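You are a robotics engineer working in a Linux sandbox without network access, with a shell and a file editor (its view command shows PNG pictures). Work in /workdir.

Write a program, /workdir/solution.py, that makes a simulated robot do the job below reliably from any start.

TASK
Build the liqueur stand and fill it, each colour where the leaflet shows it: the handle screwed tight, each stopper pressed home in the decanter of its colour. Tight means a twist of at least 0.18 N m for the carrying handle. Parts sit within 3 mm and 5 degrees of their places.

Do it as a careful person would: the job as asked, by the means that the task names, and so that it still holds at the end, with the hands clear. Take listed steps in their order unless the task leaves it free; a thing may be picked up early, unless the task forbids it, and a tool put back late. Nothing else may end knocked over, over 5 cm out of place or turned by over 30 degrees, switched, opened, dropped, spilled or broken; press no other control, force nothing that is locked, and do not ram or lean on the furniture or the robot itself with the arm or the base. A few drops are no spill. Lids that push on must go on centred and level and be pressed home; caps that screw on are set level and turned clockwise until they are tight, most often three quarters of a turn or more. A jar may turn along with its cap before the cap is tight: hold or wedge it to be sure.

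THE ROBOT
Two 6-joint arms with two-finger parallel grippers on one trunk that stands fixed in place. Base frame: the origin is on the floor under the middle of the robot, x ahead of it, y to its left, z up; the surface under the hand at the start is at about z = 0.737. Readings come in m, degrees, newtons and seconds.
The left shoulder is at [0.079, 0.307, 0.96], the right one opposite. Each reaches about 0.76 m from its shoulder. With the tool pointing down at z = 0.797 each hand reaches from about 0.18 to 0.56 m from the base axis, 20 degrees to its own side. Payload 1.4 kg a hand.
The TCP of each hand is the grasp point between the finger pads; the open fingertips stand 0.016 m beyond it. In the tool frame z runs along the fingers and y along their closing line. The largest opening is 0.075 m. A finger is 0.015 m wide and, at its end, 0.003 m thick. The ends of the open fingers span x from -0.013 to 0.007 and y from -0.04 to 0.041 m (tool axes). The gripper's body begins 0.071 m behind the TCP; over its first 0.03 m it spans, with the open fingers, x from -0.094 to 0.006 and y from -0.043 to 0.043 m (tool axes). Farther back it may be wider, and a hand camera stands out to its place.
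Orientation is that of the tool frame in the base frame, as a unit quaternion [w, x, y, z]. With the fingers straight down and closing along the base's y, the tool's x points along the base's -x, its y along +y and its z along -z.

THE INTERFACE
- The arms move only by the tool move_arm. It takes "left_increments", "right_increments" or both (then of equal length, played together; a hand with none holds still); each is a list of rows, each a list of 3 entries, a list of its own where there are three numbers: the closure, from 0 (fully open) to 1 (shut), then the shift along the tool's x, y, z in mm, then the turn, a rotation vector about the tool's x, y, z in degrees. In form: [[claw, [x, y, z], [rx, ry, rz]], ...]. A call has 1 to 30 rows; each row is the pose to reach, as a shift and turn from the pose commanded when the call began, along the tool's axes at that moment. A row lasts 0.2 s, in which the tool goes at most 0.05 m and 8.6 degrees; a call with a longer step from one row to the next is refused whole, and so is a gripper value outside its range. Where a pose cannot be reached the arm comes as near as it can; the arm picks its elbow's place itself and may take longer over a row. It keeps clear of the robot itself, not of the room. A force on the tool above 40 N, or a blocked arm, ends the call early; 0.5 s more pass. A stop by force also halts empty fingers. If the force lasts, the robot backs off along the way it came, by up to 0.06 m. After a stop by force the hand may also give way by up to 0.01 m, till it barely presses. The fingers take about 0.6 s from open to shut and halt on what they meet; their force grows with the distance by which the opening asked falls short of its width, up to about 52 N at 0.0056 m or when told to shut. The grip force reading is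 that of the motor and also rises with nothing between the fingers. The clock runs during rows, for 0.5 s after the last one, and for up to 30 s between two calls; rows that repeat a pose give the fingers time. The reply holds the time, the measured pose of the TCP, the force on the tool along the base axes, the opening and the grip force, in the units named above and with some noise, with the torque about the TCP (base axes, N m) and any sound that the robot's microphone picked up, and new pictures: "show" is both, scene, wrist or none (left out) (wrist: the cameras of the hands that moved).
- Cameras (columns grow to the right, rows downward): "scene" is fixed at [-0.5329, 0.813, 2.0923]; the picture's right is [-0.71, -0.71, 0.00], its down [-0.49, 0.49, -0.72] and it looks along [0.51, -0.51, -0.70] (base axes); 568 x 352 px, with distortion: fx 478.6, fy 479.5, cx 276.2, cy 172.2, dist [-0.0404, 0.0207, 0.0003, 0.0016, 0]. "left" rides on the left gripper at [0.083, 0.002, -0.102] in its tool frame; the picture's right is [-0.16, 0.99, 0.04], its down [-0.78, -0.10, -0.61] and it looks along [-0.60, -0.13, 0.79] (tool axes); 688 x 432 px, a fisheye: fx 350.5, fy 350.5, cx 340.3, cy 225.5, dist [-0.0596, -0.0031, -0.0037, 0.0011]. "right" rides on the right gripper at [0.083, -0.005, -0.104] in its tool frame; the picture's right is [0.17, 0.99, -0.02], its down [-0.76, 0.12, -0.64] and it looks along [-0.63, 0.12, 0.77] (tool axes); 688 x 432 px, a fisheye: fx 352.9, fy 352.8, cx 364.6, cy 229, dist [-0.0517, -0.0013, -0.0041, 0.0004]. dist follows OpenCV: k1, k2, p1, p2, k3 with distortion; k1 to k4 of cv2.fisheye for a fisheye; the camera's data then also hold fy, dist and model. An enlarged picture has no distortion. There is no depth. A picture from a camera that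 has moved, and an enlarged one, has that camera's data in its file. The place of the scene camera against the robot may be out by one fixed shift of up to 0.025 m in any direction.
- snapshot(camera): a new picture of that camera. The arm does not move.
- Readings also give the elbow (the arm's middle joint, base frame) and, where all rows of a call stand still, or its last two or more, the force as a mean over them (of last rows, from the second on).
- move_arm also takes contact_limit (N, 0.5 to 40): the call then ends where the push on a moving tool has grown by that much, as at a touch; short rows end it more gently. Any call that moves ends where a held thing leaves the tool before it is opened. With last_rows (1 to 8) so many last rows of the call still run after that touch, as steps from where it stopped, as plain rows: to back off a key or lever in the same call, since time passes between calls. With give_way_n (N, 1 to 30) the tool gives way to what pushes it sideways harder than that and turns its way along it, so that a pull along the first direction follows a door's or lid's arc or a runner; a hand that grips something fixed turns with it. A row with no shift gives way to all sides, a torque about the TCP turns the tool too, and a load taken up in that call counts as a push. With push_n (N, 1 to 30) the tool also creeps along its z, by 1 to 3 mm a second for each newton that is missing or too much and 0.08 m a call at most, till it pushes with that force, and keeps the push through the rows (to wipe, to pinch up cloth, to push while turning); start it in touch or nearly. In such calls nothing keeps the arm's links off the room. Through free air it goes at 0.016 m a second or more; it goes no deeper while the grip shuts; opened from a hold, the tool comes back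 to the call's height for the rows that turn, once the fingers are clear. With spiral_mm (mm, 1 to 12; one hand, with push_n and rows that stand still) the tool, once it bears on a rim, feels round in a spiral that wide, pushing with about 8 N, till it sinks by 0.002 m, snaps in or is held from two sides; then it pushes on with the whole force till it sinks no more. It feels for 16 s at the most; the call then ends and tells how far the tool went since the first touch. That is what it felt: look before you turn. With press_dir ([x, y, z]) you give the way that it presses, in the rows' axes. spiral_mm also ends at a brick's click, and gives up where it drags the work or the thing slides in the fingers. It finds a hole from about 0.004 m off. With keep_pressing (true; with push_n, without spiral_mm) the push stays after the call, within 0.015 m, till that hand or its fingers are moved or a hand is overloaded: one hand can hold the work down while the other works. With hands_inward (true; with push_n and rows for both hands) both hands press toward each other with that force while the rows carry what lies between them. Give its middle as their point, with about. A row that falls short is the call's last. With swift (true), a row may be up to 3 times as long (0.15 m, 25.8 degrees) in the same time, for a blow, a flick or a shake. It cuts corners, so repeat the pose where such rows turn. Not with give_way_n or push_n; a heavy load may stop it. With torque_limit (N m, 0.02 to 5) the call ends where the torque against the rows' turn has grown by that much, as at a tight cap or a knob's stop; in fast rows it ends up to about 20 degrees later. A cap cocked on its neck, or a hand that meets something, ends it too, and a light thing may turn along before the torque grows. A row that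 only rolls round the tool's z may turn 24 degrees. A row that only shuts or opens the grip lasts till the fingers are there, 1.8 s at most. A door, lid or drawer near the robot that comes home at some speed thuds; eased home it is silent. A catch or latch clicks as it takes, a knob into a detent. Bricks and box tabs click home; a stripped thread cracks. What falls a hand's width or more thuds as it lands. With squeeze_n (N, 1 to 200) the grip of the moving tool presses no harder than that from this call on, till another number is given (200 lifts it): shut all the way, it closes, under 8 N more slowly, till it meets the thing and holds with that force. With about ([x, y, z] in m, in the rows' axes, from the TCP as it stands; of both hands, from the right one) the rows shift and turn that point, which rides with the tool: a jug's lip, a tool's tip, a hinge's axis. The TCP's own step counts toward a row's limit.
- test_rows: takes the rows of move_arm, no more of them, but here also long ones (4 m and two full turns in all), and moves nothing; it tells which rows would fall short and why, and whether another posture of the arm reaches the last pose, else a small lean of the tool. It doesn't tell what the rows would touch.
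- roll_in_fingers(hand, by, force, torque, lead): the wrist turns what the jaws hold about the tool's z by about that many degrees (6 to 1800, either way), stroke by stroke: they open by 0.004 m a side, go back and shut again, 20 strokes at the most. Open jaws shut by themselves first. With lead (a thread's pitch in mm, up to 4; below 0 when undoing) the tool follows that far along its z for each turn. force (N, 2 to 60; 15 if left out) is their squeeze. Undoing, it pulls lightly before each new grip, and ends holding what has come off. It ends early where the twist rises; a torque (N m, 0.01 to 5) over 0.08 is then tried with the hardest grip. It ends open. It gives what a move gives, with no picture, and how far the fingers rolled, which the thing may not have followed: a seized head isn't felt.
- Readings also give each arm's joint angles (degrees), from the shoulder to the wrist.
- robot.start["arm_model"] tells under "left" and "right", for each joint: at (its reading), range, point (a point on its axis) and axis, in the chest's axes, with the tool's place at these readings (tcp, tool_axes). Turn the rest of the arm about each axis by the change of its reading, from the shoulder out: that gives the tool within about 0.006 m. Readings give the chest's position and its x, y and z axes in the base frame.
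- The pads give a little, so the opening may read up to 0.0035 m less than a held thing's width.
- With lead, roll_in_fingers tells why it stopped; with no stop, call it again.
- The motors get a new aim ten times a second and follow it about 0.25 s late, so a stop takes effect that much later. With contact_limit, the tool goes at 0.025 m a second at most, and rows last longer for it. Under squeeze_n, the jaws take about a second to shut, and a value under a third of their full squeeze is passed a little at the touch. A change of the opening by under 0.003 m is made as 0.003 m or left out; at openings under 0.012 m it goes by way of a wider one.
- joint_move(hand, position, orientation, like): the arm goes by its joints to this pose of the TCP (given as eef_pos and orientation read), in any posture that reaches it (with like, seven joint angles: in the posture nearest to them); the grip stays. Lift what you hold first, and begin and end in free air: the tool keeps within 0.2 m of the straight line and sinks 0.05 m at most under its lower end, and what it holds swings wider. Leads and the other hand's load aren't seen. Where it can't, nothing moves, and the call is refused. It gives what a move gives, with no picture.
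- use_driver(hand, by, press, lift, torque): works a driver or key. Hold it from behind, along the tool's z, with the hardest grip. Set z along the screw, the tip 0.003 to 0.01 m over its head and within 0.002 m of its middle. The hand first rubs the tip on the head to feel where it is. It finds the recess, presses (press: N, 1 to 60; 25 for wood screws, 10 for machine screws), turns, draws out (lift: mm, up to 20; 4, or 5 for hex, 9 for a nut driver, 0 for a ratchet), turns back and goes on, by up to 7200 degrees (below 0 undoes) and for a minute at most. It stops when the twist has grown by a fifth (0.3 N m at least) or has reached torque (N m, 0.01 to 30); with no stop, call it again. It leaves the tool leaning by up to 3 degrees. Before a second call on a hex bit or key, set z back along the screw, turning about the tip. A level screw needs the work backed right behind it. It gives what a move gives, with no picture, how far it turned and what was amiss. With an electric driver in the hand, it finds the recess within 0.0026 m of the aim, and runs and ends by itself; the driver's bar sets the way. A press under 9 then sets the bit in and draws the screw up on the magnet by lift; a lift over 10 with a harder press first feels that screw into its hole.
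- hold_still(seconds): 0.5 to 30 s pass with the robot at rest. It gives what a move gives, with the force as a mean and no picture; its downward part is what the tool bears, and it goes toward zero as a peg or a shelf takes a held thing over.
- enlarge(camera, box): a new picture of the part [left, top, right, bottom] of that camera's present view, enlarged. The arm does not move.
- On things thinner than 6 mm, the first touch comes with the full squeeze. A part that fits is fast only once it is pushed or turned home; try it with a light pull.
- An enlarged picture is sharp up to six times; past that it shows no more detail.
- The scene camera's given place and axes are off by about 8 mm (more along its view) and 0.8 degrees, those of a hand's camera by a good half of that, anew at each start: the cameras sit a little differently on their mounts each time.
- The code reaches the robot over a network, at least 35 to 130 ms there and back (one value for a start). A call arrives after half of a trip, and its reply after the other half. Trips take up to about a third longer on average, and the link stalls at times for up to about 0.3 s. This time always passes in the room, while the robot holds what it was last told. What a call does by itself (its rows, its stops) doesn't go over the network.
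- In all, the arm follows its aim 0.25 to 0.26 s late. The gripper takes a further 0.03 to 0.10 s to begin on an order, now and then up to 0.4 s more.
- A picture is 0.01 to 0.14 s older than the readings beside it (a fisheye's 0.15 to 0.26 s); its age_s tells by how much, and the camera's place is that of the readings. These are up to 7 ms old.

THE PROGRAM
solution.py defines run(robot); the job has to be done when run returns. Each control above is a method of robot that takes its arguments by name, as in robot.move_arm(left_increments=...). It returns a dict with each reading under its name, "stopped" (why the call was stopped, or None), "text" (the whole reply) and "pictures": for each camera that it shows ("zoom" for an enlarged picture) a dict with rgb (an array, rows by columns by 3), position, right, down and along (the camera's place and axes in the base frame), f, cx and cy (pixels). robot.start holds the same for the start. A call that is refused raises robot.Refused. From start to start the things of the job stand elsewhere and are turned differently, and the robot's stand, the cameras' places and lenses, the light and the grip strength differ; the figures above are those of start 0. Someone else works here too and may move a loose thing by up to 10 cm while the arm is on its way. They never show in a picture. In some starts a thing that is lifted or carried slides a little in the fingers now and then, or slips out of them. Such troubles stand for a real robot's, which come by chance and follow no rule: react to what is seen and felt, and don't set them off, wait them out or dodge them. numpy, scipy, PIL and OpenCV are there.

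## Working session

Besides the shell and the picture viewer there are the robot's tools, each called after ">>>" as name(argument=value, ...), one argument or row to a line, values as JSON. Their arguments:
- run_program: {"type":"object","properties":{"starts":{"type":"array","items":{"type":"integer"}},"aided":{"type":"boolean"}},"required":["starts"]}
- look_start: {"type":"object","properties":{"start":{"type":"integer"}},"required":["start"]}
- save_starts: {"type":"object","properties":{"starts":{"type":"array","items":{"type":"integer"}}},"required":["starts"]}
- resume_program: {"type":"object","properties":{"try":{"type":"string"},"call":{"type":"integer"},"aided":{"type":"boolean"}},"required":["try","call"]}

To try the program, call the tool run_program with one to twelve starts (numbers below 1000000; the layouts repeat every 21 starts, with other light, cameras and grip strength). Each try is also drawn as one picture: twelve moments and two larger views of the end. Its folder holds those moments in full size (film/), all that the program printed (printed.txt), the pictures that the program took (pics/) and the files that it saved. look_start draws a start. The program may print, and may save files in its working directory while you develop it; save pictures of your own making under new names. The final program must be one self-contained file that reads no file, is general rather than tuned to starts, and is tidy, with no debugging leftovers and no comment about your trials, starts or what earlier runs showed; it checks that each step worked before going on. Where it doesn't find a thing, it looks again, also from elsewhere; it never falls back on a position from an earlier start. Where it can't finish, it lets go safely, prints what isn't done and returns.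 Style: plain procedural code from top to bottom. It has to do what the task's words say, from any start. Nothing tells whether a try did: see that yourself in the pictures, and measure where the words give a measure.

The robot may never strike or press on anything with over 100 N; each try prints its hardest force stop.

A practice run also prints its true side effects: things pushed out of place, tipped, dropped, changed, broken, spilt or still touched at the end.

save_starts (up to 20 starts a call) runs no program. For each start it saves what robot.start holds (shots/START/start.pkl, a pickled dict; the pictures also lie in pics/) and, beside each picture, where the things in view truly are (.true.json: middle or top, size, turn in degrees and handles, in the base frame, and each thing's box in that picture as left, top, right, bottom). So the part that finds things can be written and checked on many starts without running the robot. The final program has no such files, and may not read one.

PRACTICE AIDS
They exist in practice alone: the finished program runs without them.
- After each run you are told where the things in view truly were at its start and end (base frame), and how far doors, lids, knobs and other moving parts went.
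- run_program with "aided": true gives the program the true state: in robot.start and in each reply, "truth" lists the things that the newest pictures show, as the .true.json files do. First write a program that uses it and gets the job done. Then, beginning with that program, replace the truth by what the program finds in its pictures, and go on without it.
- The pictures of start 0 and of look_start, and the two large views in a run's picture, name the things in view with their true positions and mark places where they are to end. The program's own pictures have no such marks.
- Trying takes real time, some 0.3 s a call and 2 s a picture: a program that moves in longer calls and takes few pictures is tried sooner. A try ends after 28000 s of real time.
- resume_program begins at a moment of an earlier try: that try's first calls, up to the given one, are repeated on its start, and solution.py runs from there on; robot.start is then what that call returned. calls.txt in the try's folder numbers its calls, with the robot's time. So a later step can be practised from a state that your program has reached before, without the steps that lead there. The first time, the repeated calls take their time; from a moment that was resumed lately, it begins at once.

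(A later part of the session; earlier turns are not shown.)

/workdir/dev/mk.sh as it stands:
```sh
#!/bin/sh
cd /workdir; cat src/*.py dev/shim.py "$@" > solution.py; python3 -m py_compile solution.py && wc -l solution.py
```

>>> run_program(
  starts=[0,3,8,13],
  aided=true,
)

```text
start 0: the program ran to its end; ended at 269 s after 162 calls; force stops 0; side effects: the hand isn't clear of liqueur pillar; picture: runs/016_start0/film.png
truly, at the start (base frame, m): liqueur stand base middle [0.467, -0.036, 0.771], turned -89.0 degrees; brass pillar middle [0.402, 0.407, 0.761], turned -72.0 degrees; brass pillar middle [0.289, 0.084, 0.761], turned 51.0 degrees; brass pillar middle [0.328, 0.021, 0.761], turned -171.0 degrees; brass pillar middle [0.307, -0.105, 0.761], turned -133.0 degrees; gallery plate middle [0.509, 0.263, 0.76], turned 103.0 degrees; opaline glass middle [0.408, -0.342, 0.765], turned 113.0 degrees; opaline glass middle [0.365, -0.295, 0.765], turned 34.0 degrees; opaline glass middle [0.621, -0.451, 0.765], turned -155.0 degrees; opaline glass middle [0.332, -0.371, 0.765], turned -56.0 degrees; opaline glass middle [0.613, -0.141, 0.765], turned 146.0 degrees; opaline glass middle [0.32, -0.063, 0.765], turned -49.0 degrees; opaline decanter middle [0.699, -0.434, 0.796], turned 141.0 degrees; opaline decanter middle [0.598, -0.034, 0.796], turned 175.0 degrees; carrying handle middle [0.571, -0.555, 0.753], turned -87.0 degrees; stopper middle [0.283, 0.41, 0.75], turned -74.0 degrees
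truly, at the end (base frame, m): liqueur stand base middle [0.467, -0.036, 0.771], turned -89.0 degrees; brass pillar middle [0.534, 0.067, 0.772], turned 50.0 degrees; brass pillar middle [0.289, 0.084, 0.761], turned 51.0 degrees; brass pillar middle [0.535, -0.138, 0.772], turned -20.0 degrees; brass pillar middle [0.307, -0.105, 0.761], turned -133.0 degrees; gallery plate middle [0.509, 0.263, 0.76], turned 103.0 degrees; opaline glass middle [0.408, -0.342, 0.765], turned 113.0 degrees; opaline glass middle [0.365, -0.295, 0.765], turned 34.0 degrees; opaline glass middle [0.621, -0.451, 0.765], turned -155.0 degrees; opaline glass middle [0.332, -0.371, 0.765], turned -56.0 degrees; opaline glass middle [0.613, -0.141, 0.765], turned 146.0 degrees; opaline glass middle [0.32, -0.063, 0.765], turned -49.0 degrees; opaline decanter middle [0.699, -0.434, 0.796], turned 141.0 degrees; opaline decanter middle [0.598, -0.034, 0.796], turned 175.0 degrees; carrying handle middle [0.571, -0.555, 0.753], turned -87.0 degrees; stopper middle [0.283, 0.41, 0.75], turned -74.0 degrees
bearings 178 [] 20 bbbpppbp yaw -91
pillar failed

start 3: the program ran to its end; ended at 354 s after 254 calls; force stops 0; side effects: none; picture: runs/016_start3/film.png
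truly, at the start (base frame, m): liqueur stand base middle [0.505, -0.109, 0.782], turned -170.0 degrees; brass pillar middle [0.345, -0.061, 0.772], turned -50.0 degrees; brass pillar middle [0.283, -0.043, 0.772], turned -75.0 degrees; brass pillar middle [0.417, 0.431, 0.772], turned 99.0 degrees; brass pillar middle [0.504, 0.058, 0.772], turned 47.0 degrees; gallery plate middle [0.459, 0.294, 0.775], turned -86.0 degrees; opaline glass middle [0.598, -0.257, 0.776], turned 20.0 degrees; opaline glass middle [0.343, -0.396, 0.776], turned -3.0 degrees; opaline glass middle [0.383, -0.454, 0.776], turned -102.0 degrees; opaline glass middle [0.371, 0.031, 0.776], turned 3.0 degrees; opaline glass middle [0.415, -0.389, 0.776], turned 30.0 degrees; opaline glass middle [0.422, -0.256, 0.776], turned -105.0 degrees; opaline decanter middle [0.556, 0.079, 0.807], turned 95.0 degrees; opaline decanter middle [0.518, -0.266, 0.807], turned 83.0 degrees; carrying handle middle [0.679, -0.332, 0.764], turned -62.0 degrees; stopper middle [0.509, 0.125, 0.761], turned -50.0 degrees
truly, at the end (base frame, m): liqueur stand base middle [0.505, -0.109, 0.782], turned -170.0 degrees; brass pillar middle [0.617, -0.157, 0.783], turned -26.0 degrees; brass pillar middle [0.594, -0.025, 0.783], turned -164.0 degrees; brass pillar middle [0.416, -0.192, 0.783], turned -40.0 degrees; brass pillar middle [0.393, -0.06, 0.783], turned 24.0 degrees; gallery plate middle [0.505, -0.109, 0.8], turned -170.0 degrees; opaline glass middle [0.598, -0.257, 0.776], turned 20.0 degrees; opaline glass middle [0.343, -0.396, 0.776], turned -3.0 degrees; opaline glass middle [0.383, -0.454, 0.776], turned -102.0 degrees; opaline glass middle [0.371, 0.031, 0.776], turned 3.0 degrees; opaline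 glass middle [0.415, -0.389, 0.776], turned 30.0 degrees; opaline glass middle [0.422, -0.256, 0.776], turned -105.0 degrees; opaline decanter middle [0.556, 0.079, 0.807], turned 95.0 degrees; opaline decanter middle [0.518, -0.266, 0.807], turned 83.0 degrees; carrying handle middle [0.679, -0.332, 0.764], turned -62.0 degrees; stopper middle [0.509, 0.125, 0.761], turned -50.0 degrees
bearings 144 [] 20 pppbbbpb yaw -171
handle failed

start 8: the program ran to its end; ended at 1094 s after 694 calls; force stops 0; side effects: the hand isn't clear of liqueur blue decanter; picture: runs/016_start8/film.png
truly, at the start (base frame, m): liqueur stand base middle [0.471, -0.117, 0.78], turned 2.0 degrees; brass pillar middle [0.407, 0.166, 0.77], turned -41.0 degrees; brass pillar middle [0.308, 0.136, 0.77], turned -177.0 degrees; brass pillar middle [0.423, 0.297, 0.77], turned -60.0 degrees; brass pillar middle [0.501, -0.002, 0.77], turned -136.0 degrees; gallery plate middle [0.625, 0.192, 0.769], turned -72.0 degrees; opaline glass middle [0.53, -0.287, 0.774], turned 135.0 degrees; opaline glass middle [0.634, -0.315, 0.774], turned -119.0 degrees; opaline glass middle [0.36, -0.255, 0.774], turned 171.0 degrees; opaline glass middle [0.359, -0.332, 0.774], turned 131.0 degrees; opaline glass middle [0.377, -0.464, 0.774], turned -29.0 degrees; opaline glass middle [0.486, -0.478, 0.774], turned 63.0 degrees; opaline decanter middle [0.661, -0.097, 0.806], turned -1.0 degrees; opaline decanter middle [0.791, -0.503, 0.806], turned -178.0 degrees; carrying handle middle [0.662, -0.548, 0.762], turned -150.0 degrees; stopper middle [0.475, 0.077, 0.758], turned -87.0 degrees
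truly, at the end (base frame, m): liqueur stand base middle [0.471, -0.117, 0.78], turned 1.0 degrees; brass pillar middle [0.574, -0.044, 0.781], turned -59.0 degrees; brass pillar middle [0.367, -0.189, 0.781], turned -99.0 degrees; brass pillar middle [0.363, -0.05, 0.781], turned 74.0 degrees; brass pillar middle [0.578, -0.183, 0.781], turned 152.0 degrees; gallery plate middle [0.47, -0.116, 0.799], turned -178.0 degrees; opaline glass middle [0.471, -0.173, 0.798], turned 76.0 degrees; opaline glass middle [0.531, -0.172, 0.798], turned -78.0 degrees; opaline glass middle [0.412, -0.176, 0.798], turned 155.0 degrees; opaline glass middle [0.469, -0.06, 0.798], turned -72.0 degrees; opaline glass middle [0.41, -0.061, 0.798], turned 29.0 degrees; opaline glass middle [0.528, -0.058, 0.798], turned 103.0 degrees; opaline decanter middle [0.661, -0.097, 0.806], turned -1.0 degrees; opaline decanter middle [0.791, -0.503, 0.806], turned -178.0 degrees; carrying handle middle [0.471, -0.117, 0.863], turned 8.0 degrees; stopper middle [0.475, 0.077, 0.758], turned -87.0 degrees
bearings 186 [] 20 pppbbbpb yaw 3
decanter failed

start 13: the program ran to its end; ended at 996 s after 722 calls; force stops 0; side effects: the hand isn't clear of liqueur pink decanter; picture: runs/016_start13/film.png
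truly, at the start (base frame, m): liqueur stand base middle [0.459, -0.052, 0.779], turned -87.0 degrees; brass pillar middle [0.378, 0.288, 0.769], turned -135.0 degrees; brass pillar middle [0.337, -0.077, 0.769], turned -4.0 degrees; brass pillar middle [0.395, 0.157, 0.769], turned 170.0 degrees; brass pillar middle [0.307, -0.031, 0.769], turned -115.0 degrees; gallery plate middle [0.524, 0.226, 0.767], turned 85.0 degrees; opaline glass middle [0.505, -0.221, 0.773], turned -74.0 degrees; opaline glass middle [0.34, -0.32, 0.773], turned -25.0 degrees; opaline glass middle [0.613, -0.139, 0.773], turned -25.0 degrees; opaline glass middle [0.636, -0.229, 0.773], turned 162.0 degrees; opaline glass middle [0.382, -0.495, 0.773], turned 99.0 degrees; opaline glass middle [0.349, -0.24, 0.773], turned 75.0 degrees; opaline decanter middle [0.681, -0.35, 0.807], turned -149.0 degrees; opaline decanter middle [0.624, 0.003, 0.807], turned -97.0 degrees; carrying handle middle [0.433, -0.356, 0.76], turned 138.0 degrees; stopper middle [0.381, 0.317, 0.755], turned -33.0 degrees
truly, at the end (base frame, m): liqueur stand base middle [0.459, -0.052, 0.779], turned -87.0 degrees; brass pillar middle [0.38, 0.056, 0.781], turned -18.0 degrees; brass pillar middle [0.391, -0.166, 0.781], turned -66.0 degrees; brass pillar middle [0.527, 0.063, 0.781], turned -27.0 degrees; brass pillar middle [0.538, -0.159, 0.781], turned -134.0 degrees; gallery plate middle [0.459, -0.052, 0.799], turned 93.0 degrees; opaline glass middle [0.523, -0.111, 0.798], turned -67.0 degrees; opaline glass middle [0.521, -0.049, 0.798], turned -49.0 degrees; opaline glass middle [0.518, 0.014, 0.798], turned -20.0 degrees; opaline glass middle [0.396, 0.007, 0.798], turned 164.0 degrees;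 opaline glass middle [0.399, -0.055, 0.798], turned 177.0 degrees; opaline glass middle [0.402, -0.118, 0.798], turned 4.0 degrees; opaline decanter middle [0.457, 0.008, 0.831], turned -168.0 degrees; opaline decanter middle [0.463, -0.112, 0.831], turned -70.0 degrees; carrying handle middle [0.459, -0.052, 0.866], turned -70.0 degrees; stopper middle [0.381, 0.317, 0.755], turned -33.0 degrees
bearings 139 [] 20 pppbbbpb yaw -86
stopper failed
```

```bash
cd /workdir && ls && wc -l src/*.py && cat mk.sh && cat dev/x7.py
```

```text
__pycache__
dev
pics
runs
shots
solution.py
src
start0
v
  119 src/10_head.py
   93 src/15_arm.py
  226 src/20_shapes.py
  153 src/30_fit.py
   58 src/32_calibrate.py
  127 src/34_clear.py
  161 src/40_move.py
  130 src/45_base.py
  175 src/50_find.py
  184 src/55_survey.py
   82 src/60_grips.py
  161 src/70_handle.py
   98 src/75_plan.py
   79 src/80_fasten.py
   27 src/90_run.py
 1873 totalcat: mk.sh: No such file or directory
```

```bash
cd /workdir && cat src/10_head.py src/15_arm.py src/20_shapes.py
```

```text
"""Build the liqueur stand and fill it as its leaflet shows.

The hand cameras first calibrate both arms on the stand's base. Each part is then found by
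matching its outline, measured again in the fingers, and led into its place by sight.
Poses are 4 x 4 matrices; lengths are in metres unless a name or a comment says otherwise.
"""
import itertools

import cv2
import numpy as np
from scipy.sparse.csgraph import dijkstra
from scipy.spatial.distance import cdist
from scipy.spatial.transform import Rotation

MM = 0.001
DEG = np.pi / 180
UP = np.array([0.0, 0.0, 1.0])
SIDE = {"left": 1, "right": -1}
OTHER = {"left": "right", "right": "left"}
TABLE_HEIGHT = 0.74

# What is known of the room and of each arm; run() fills both.
world = {}
arms = {}


# ---------------------------------------------------------------- poses

def unit(v):
    v = np.asarray(v, float)
    return v / np.maximum(np.linalg.norm(v, axis=-1, keepdims=True), 1e-12)


def length(v):
    return np.linalg.norm(v, axis=-1)


def turn(vector):
    """The rotation matrices of rotation vectors."""
    angle = length(vector)[..., None, None]
    cross = np.cross(np.eye(3), unit(vector)[..., None, :])
    return np.eye(3) + np.sin(angle) * cross + (1 - np.cos(angle)) * cross @ cross


def turn_vector(matrix):
    return Rotation.from_matrix(np.array(matrix).reshape(-1, 3, 3)).as_rotvec().reshape(matrix.shape[:-1])


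def about(axis, angle):
    """Rotations about the x, y or z axis (0, 1, 2), for one angle or an array of them."""
    angle = np.asarray(angle, float)
    out = np.zeros(angle.shape + (3, 3))
    i, j = (axis + 1) % 3, (axis + 2) % 3
    out[..., axis, axis] = 1
    out[..., i, i] = out[..., j, j] = np.cos(angle)
    out[..., j, i] = np.sin(angle)
    out[..., i, j] = -out[..., j, i]
    return out


def pose(position=(0, 0, 0), axes=np.eye(3)):
    position = np.asarray(position, float)
    out = np.zeros(np.broadcast_shapes(position.shape[:-1], axes.shape[:-2]) + (4, 4))
    out[..., :3, :3] = axes
    out[..., :3, 3] = position
    out[..., 3, 3] = 1
    return out


def rotate(axes, v):
    return (axes @ np.asarray(v, float)[..., None])[..., 0]


def inverse(T):
    axes = np.swapaxes(T[..., :3, :3], -1, -2)
    return pose(-rotate(axes, T[..., :3, 3]), axes)


def nudge(x):
    """The pose made of a rotation vector and a shift."""
    return pose(x[..., 3:], turn(x[..., :3]))


def as_nudge(T):
    return np.concatenate([turn_vector(T[..., :3, :3]), T[..., :3, 3]], axis=-1)


def shifted(T, shift):
    return pose(T[..., :3, 3] + shift, T[..., :3, :3])


def to_world(T, points):
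    return np.asarray(points) @ T[:3, :3].T + T[:3, 3]


def to_local(T, points):
    return (np.asarray(points) - T[:3, 3]) @ T[:3, :3]


def align(a, b):
    """The least rotation that takes direction a to direction b."""
    axis = np.cross(a, b)
    return turn(unit(axis) * np.arctan2(length(axis), np.dot(a, b)))


def between(A, B, share):
    share = np.asarray(share, float)[..., None]
    spin = turn_vector(A[:3, :3].T @ B[:3, :3])
    return pose(A[:3, 3] + share * (B[:3, 3] - A[:3, 3]), A[:3, :3] @ turn(share * spin))


def yaw_of(T):
    return np.arctan2(T[..., 1, 0], T[..., 0, 0])


def wrap(angle, period=2 * np.pi):
    return (angle + period / 2) % period - period / 2


# ---------------------------------------------------------------- kinematics of the arms
# Joints: shoulder yaw, shoulder pitch, elbow, wrist pitch, wrist yaw, roll.

LINKS = np.array([[0, 0, 0], [0.02, 0, 0], [0, 0, 0.264], [0.245, 0, 0.06], [0.074, 0, 0], [0, 0, 0]])
JOINT_AXES = (2, 1, 1, 1, 2, 0)
JOINT_RANGE = DEG * np.array([[-100, -50, -64, -87, -78, -117], [100, 110, 84, 87, 78, 117]])
LINK_WEIGHTS = [(0, (0, 0, 0)), (14, (0, 0, 0.13)), (10, (0.12, 0, 0.03)),
                (4.4, (0.04, 0, 0)), (4, (0.02, 0, 0)), (6, (0.08, 0, 0))]
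FLANGE = pose((0.1663, 0, -0.044), about(1, np.pi / 2))
SHOULDER = {hand: pose((0.06, 0.3 * side, 0.96)) for hand, side in SIDE.items()}
TIP = 0.016
WIDEST = 0.075

# How an arm differs from its readings. Rows: the joints' zeros, their sag per N m, their play,
# the shoulder's pose and the camera's pose.
USUAL_ERRORS = np.array([[0] * 6, DEG * np.array([0, 0.03, 0.03, 0.3, 0.3, 0]),
                         DEG * np.array([0.1, 0, 0, 0.12, 0.12, 0.03]), [0, -0.012, 0, 0, 0, 0], [0] * 6])
ERROR_SPREAD = np.array([DEG * np.array([1.2, 1.2, 1.2, 3, 2, 2]), DEG * np.array([0, 0.04, 0.05, 0.2, 0.2, 0]),
                         DEG * np.array([0.04, 0, 0, 0.05, 0.05, 0.03]),
                         [0.004, 0.006, 0, 0.0015, 0.0015, 0.002], [0.006] * 3 + [0.004, 0.003, 0.006]])


def link_frames(q):
    """The frames of the six links and of the tool, as seen from the shoulder."""
    frames = [np.eye(4)]
    for j in range(6):
        frames.append(frames[-1] @ pose(LINKS[j], about(JOINT_AXES[j], q[..., j])))
    return frames[1:] + [frames[-1] @ FLANGE]


def solve_joints(T):
    """Joint angles for tool poses as seen from the shoulder; out of reach, the elbow is straight."""
    wrist = T @ inverse(FLANGE)
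    x, y, z = np.moveaxis(wrist[..., :3, 3], -1, 0)
    yaw = np.arctan2(y, x)
    axes = about(2, -yaw) @ wrist[..., :3, :3]
    pitch = np.arctan2(-axes[..., 2, 0], axes[..., 0, 0])
    out, up = np.hypot(x, y) - LINKS[1, 0] - LINKS[4, 0] * np.cos(pitch), z + LINKS[4, 0] * np.sin(pitch)
    upper, fore = length(LINKS[2:4])
    bend = np.arccos(np.clip((out ** 2 + up ** 2 - upper ** 2 - fore ** 2) / (2 * upper * fore), -1, 1))
    shoulder = np.arctan2(out, up) - np.arctan2(fore * np.sin(bend), upper + fore * np.cos(bend))
    elbow = bend - np.arctan2(LINKS[3, 0], LINKS[3, 2])
    return np.stack([yaw, shoulder, elbow, pitch - shoulder - elbow, np.arcsin(np.clip(axes[..., 1, 0], -1, 1)),
                     np.arctan2(-axes[..., 1, 2], axes[..., 1, 1])], axis=-1)


def leeway(q):
    """The angle left before a joint reaches the end of its range, or the wrist gets too near the shoulder's axis."""
    pitches = np.cumsum(q[..., 1:4], axis=-1)
    out = (LINKS[2:5, 0] * np.cos(pitches) + LINKS[2:5, 2] * np.sin(pitches)).sum(-1)
    return np.minimum(np.minimum(q - JOINT_RANGE[0], JOINT_RANGE[1] - q).min(-1), (out - 0.09) * 3)


def sag(errors, q, drift):
    """How far the links hang from their motors; unloaded joints trail their last motion."""
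    frames = link_frames(q)
    load, moment, weight = np.zeros(q.shape), 0, 0
    for j in range(5, 0, -1):
        origin, axis = frames[j][..., :3, 3], frames[j][..., :3, JOINT_AXES[j]]
        moment = moment + LINK_WEIGHTS[j][0] * (origin + rotate(frames[j][..., :3, :3], LINK_WEIGHTS[j][1]))
        weight += LINK_WEIGHTS[j][0]
        lever = moment - weight * origin
        load[..., j] = lever[..., 0] * axis[..., 1] - lever[..., 1] * axis[..., 0]
    loaded = np.tanh(load / 0.1)
    return errors[..., 1, :] * load + errors[..., 2, :] * (loaded - drift * (1 - np.abs(loaded)))


def true_frames(hand, errors, q, drift=0.0):
    q = q + errors[..., 0, :]
    root = SHOULDER[hand] @ nudge(errors[..., 3, :])
    return [root @ frame for frame in link_frames(q + sag(errors, q, drift))]


def tool_at(hand, q):
    return true_frames(hand, arms[hand]["errors"], q)[-1]


def tool_pose(hand):
    arm = arms[hand]
    return true_frames(hand, arm["errors"], arm["q"], arm["drift"])[-1]


def camera_mount(hand):
    return arms[hand]["mount"] @ nudge(arms[hand]["errors"][4])


def joints_for(hand, T, drift=0.0):
    """The joint readings at which the tool truly has pose T."""
    errors = arms[hand]["errors"]
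    q = solve_joints(inverse(SHOULDER[hand] @ nudge(errors[3])) @ T)
    return q - sag(errors, q, drift) - errors[0]


# ---------------------------------------------------------------- shapes of the things
# All in mm for a set of nominal size; world["scale"] is measured on the base.

# Turned parts: (height, radius) from the foot up, and which of these corners are eight-sided.
PROFILE = {
    "pillar": [(0, 2.5), (2.2, 4), (12, 4), (12, 8.5), (15, 8.5), (17, 6.5), (21, 7.5), (30, 7.5), (34, 6.5),
               (36, 8.5), (39, 8.5), (39, 3), (44, 3), (48, 1)],
    "glass": [(0, 12.5), (3, 15), (52, 15), (56, 15), (56, 12.8)],
    "decanter": [(0, 23), (4, 26), (48, 26), (52.3, 26), (70, 26), (82, 22), (91.3, 12.1), (93, 11.3),
                 (114, 11.3), (114, 11.9), (118, 11.9), (118, 8.9)],
    "stopper": [(0, 5.5), (3, 6.9), (15, 7.3), (15, 12.5), (29, 12.5), (38, 7), (38, 4.9), (40, 3.9)],
    "handle": [(0, 16), (4.8, 16), (5.7, 15.3), (5.7, 9), (15.7, 9), (22, 5), (60, 6), (85, 5), (90, 8),
               (95, 16), (113, 16), (119, 9)],
    "post": [(22.3, 9), (49.6, 9), (49.6, 4), (65.2, 4), (66.8, 2.9)],
    "rest": [(0, 106), (22.5, 106)],
}
EIGHT_SIDED = {"stopper": (3, 4, 5), "handle": (8, 9, 10, 11)}
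GILT_BORDERS = {"glass": (2,), "decanter": (2, 3)}

# Slabs: half length, half width, thickness; and their holes: x, y, radius.
SLAB = {"base": (121.8, 86.8, 22.3), "plate": (115, 81, 5), "rack": (139, 25, 24), "tipped rack": (139, 12, 50)}
CORNERS = [(x, y) for x in (-103, 103) for y in (-68, 68)]
BACK_ROW = [(-58, 56), (0, 56), (58, 56)]
FRONT_ROW = [(-58, -56), (0, -56), (58, -56)]
MIDDLE_ROW = [(-55, 0), (55, 0)]
HOLES = {
    "base": [(x, y, 4.1) for x, y in CORNERS],
    "plate": ([(x, y, 4.0) for x, y in CORNERS] + [(0, 0, 4.8)]
              + [(x, y, 16) for x, y in BACK_ROW + FRONT_ROW] + [(x, y, 27) for x, y in MIDDLE_ROW]),
    "rack": [(x, 0, 7.9) for x in (-114, -62.5)] + [(x, 0, 4.7) for x in (-17, 26.5, 70, 113.5)],
}
GILT_RING = 2.0

# The leaflet leans back from its lower edge. On it, in metres: its corners, and the plan of the stand.
SHEET = pose(axes=about(0, 60 * DEG))
SHEET_CORNERS = np.array([(-0.215, 0.003, 0), (0.215, 0.003, 0), (0.215, 0.313, 0), (-0.215, 0.313, 0)])
PLAN = SHEET @ pose((0.103, 0.051, 0))
PLAN_SCALE = 0.397 * MM


def sized(mm):
    return np.asarray(mm, float) * MM * world["scale"]


def height_of(kind):
    return float(sized(PROFILE[kind][-1][0] if kind in PROFILE else SLAB[kind][2]))


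def radius_of(kind):
    return float(sized(max(r for _, r in PROFILE[kind])))


def middle_of(thing):
    return to_world(thing["T"], np.mean(bounds(thing), axis=0))


def upright(thing):
    return thing["T"][2, 2] > 0.7


def bounds(thing):
    kind = thing["kind"]
    if kind in PROFILE:
        r = radius_of(kind)
        return np.array([[-r, -r, 0], [r, r, height_of(kind)]])
    if kind in SLAB:
        a, b, c = sized(SLAB[kind])
        return np.array([[-a, -b, 0], [a, b, height_of("post") if kind == "base" else c]])
    if kind == "leaflet":
        return 1.08 * to_world(SHEET, SHEET_CORNERS[::2])
    if kind == "fingers":
        return np.array([[-0.097, -0.066, -0.09], [0.007, 0.066, TIP]])
    return np.asarray(thing["box"], float)


def box_distance(points, low, high):
    out = np.maximum(low - points, points - high)
    return length(np.maximum(out, 0)) + np.minimum(out.max(-1), 0)


def turned_distance(kind, points):
    profile = sized(PROFILE[kind])
    r, z = np.hypot(points[..., 0], points[..., 1]), points[..., 2]
    if kind in EIGHT_SIDED:
        z0, z1 = profile[[EIGHT_SIDED[kind][0], EIGHT_SIDED[kind][-1]], 0]
        flat = np.cos(wrap(np.arctan2(points[..., 1], points[..., 0]) - np.pi / 8, np.pi / 4)) / np.cos(np.pi / 8)
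        r = np.where((z > z0) & (z < z1), r * flat, r)
    chain = np.vstack([[profile[0, 0], 0], profile, [profile[-1, 0], 0]])
    step = np.diff(chain, axis=0)
    dz, dr = z[..., None] - chain[:-1, 0], r[..., None] - chain[:-1, 1]
    along = np.clip((dz * step[:, 0] + dr * step[:, 1]) / ((step ** 2).sum(1) + 1e-15), 0, 1)
    gap = np.sqrt(((dz - along * step[:, 0]) ** 2 + (dr - along * step[:, 1]) ** 2).min(-1))
    heights = profile[:, 0] + 1e-9 * np.arange(len(profile))
    return np.where(r < np.interp(z, heights, profile[:, 1], left=-1, right=-1), -gap, gap)


def finger_distance(points, opening):
    """Both fingers and their cross bar, in the tool frame."""
    x, y, z = points[..., 0], np.abs(points[..., 1]) - opening / 2, points[..., 2]
    slant = np.minimum((-0.019 + z - x) * 0.707, (0.005 + z - 0.55 * x) * 0.876)
    thick = np.maximum(0.0044 - 0.17 * z, 0.001 - 0.42 * z)
    finger = np.maximum.reduce([x - 0.007, z - 0.014, slant, -y, (y - thick) * 0.95, -0.097 - x, -0.07 - z])
    bar = box_distance(points, np.array([-0.097, -0.045, -0.09]), np.array([0.007, 0.045, -0.055]))
    return np.minimum(finger, bar)


def distance(thing, points):
    """Signed distance from a thing's surface, of points given in its own frame."""
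    kind = thing["kind"]
    if kind in PROFILE:
        return turned_distance(kind, points)
    if kind == "fingers":
        return finger_distance(points, thing["opening"])
    if kind == "leaflet":
        return np.maximum(box_distance(points, *bounds(thing)), points @ SHEET[:3, 2])
    if kind not in SLAB:
        return box_distance(points, *bounds(thing))
    a, b, c = sized(SLAB[kind])
    gap = box_distance(points, np.array([-a, -b, 0]), np.array([a, b, c]))
    if kind == "base":
        return np.minimum(gap, turned_distance("post", points))
    for x, y, r in sized(HOLES.get(kind, [])).reshape(-1, 3):
        gap = np.maximum(gap, r - np.hypot(points[..., 0] - x, points[..., 1] - y))
    return gap


def hides(thing, eye, points, margin):
    """Which points the thing, grown by margin, hides from the eye (all in the thing's frame)."""
    low, high = bounds(thing) + [[-abs(margin)], [abs(margin)]]
    ray = eye - points
    ray[np.abs(ray) < 1e-9] = 1e-9
    a, b = (low - points) / ray, (high - points) / ray
    enter, leave = np.maximum(np.minimum(a, b).max(1), 0), np.minimum(np.maximum(a, b).min(1), 1)
    hidden = enter < leave
    if hidden.any():
        share = enter[hidden, None] + (leave - enter)[hidden, None] * np.linspace(0.05, 1, 22) ** 1.5
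        samples = points[hidden, None] + ray[hidden, None] * share[..., None]
        hidden[hidden] = (distance(thing, samples) < margin).any(1)
    return hidden


def line_points(a, b, step):
    a, b = np.asarray(a, float), np.asarray(b, float)
    count = int(length(b - a) / step + 0.7)
    share = (np.arange(count)[:, None] + 0.5) / max(count, 1)
    return np.hstack([a + share * (b - a), np.tile(unit(b - a), (count, 1))])


def ring_points(x, y, z, r, step, eight_sided=False):
    count = 8 * max(1, int(2 * np.pi * r / step / 8 + 0.7))
    angle = (np.arange(count) + 0.5) * 2 * np.pi / count
    normal = angle - wrap(angle - np.pi / 8, np.pi / 4) if eight_sided else angle
    reach = r * np.cos(np.pi / 8) / np.cos(angle - normal) if eight_sided else r
    return np.stack([x + reach * np.cos(angle), y + reach * np.sin(angle), z + 0 * angle,
                     -np.sin(normal), np.cos(normal), 0 * angle], axis=1)


def turned_outline(kind, eye, step):
    profile = sized(PROFILE[kind])
    eight = EIGHT_SIDED.get(kind, ())
    chain = np.vstack([[profile[0, 0], 0], profile, [profile[-1, 0], 0]])
    normals = unit(np.diff(chain, axis=0)) * [1, -1]
    far, bearing = np.hypot(eye[0], eye[1]), np.arctan2(eye[1], eye[0])
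    parts = []
    for i, (z, r) in enumerate(profile):
        ring = ring_points(0, 0, z, r, step, i in eight)
        outward = ring[:, 4] * eye[0] - ring[:, 3] * eye[1] - r
        below, above = (nr * outward + nz * (eye[2] - z) > 0 for nr, nz in normals[i:i + 2])
        marked = normals[i] @ normals[i + 1] < 0.72 or i in GILT_BORDERS.get(kind, ()) or i == len(profile) - 1
        parts.append(ring[below | above if marked else below != above])
        nr, nz = normals[i + 1]
        if i + 1 == len(profile) or nr < 0.05:
            continue
        cosine = (r - nz * (eye[2] - z) / nr) / max(far, 1e-9)
        angles = bearing + np.arccos(cosine) * np.array([1, -1]) if abs(cosine) < 1 else np.zeros(0)
        if i in eight and i + 1 in eight:
            angles = np.arange(8) * np.pi / 4 if nr > 0.99 else angles - wrap(angles, np.pi / 4)
        for angle in angles:
            parts.append(line_points(*[(q * np.cos(angle), q * np.sin(angle), h) for h, q in profile[i:i + 2]], step))
    return parts


def slab_outline(kind, eye, step, pixel):
    a, b, c = sized(SLAB[kind])
    face = c if eye[2] > c / 2 else 0.0
    corners = np.array([[a, b, face], [-a, b, face], [-a, -b, face], [a, -b, face]])
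    parts = []
    for p, q in zip(corners, np.roll(corners, -1, axis=0)):
        outward = np.cross(unit(q - p), UP)
        side_width = c * (unit(eye - (p + q) / 2) @ outward)
        # A side that shows only as a sliver puts two edges too close together to tell apart.
        if not 0 < side_width < 5 * pixel:
            parts.append(line_points(p, q, 2 * step))
        if side_width > 0 and kind.endswith("rack"):
            parts.append(line_points(p - UP * face, q - UP * face, 2 * step))
    for x, y, r in HOLES.get(kind, []):
        gilt = GILT_RING if r > 10 and face else 0
        parts.append(ring_points(*sized([x, y]), face, sized(r + gilt), step * (1.5 if r > 10 else 0.4)))
    return parts + (turned_outline("post", eye, step * 0.6) if kind == "base" else [])


def finger_outline(step):
    """The outer edges of the fully open fingers."""
    chain = np.array([(-5, -0.4, 13.6), (7, -0.3, 13.4), (7, 2.1, 13.6), (7, 7, -13.5), (7, 14.6, -31)]) * MM + [0, WIDEST / 2, 0]
    return [line_points(a * [1, side, 1], b * [1, side, 1], step) for a, b in zip(chain, chain[1:]) for side in (1, -1)]


def on_plan(spots):
    """Where spots of the stand are drawn, in the leaflet's frame."""
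    return to_world(PLAN, np.asarray(spots, float) @ np.eye(2, 3) * PLAN_SCALE)


def leaflet_outline(step):
    plan = on_plan(np.array([(-1, -1), (1, -1), (1, 1), (-1, 1)]) * SLAB["base"][:2])
    return [line_points(a, b, gap) for corners, gap in ((to_world(SHEET, SHEET_CORNERS), 3 * step), (plan, 0.7 * step))
            for a, b in zip(corners, np.roll(corners, 1, axis=0))]


def outline(kind, eye, step, pixel=0.0):
    """Points and directions along the edges that a thing shows to an eye, in its own frame."""
    if kind in ("fingers", "leaflet"):
        return np.hsplit(np.vstack(finger_outline(step / 2) if kind == "fingers" else leaflet_outline(step)), 2)
    edges = np.vstack(turned_outline(kind, eye, step) if kind in PROFILE else slab_outline(kind, eye, step, pixel))
    return np.hsplit(edges[~hides({"kind": kind}, eye, edges[:, :3], -0.08 * MM)], 2)
```

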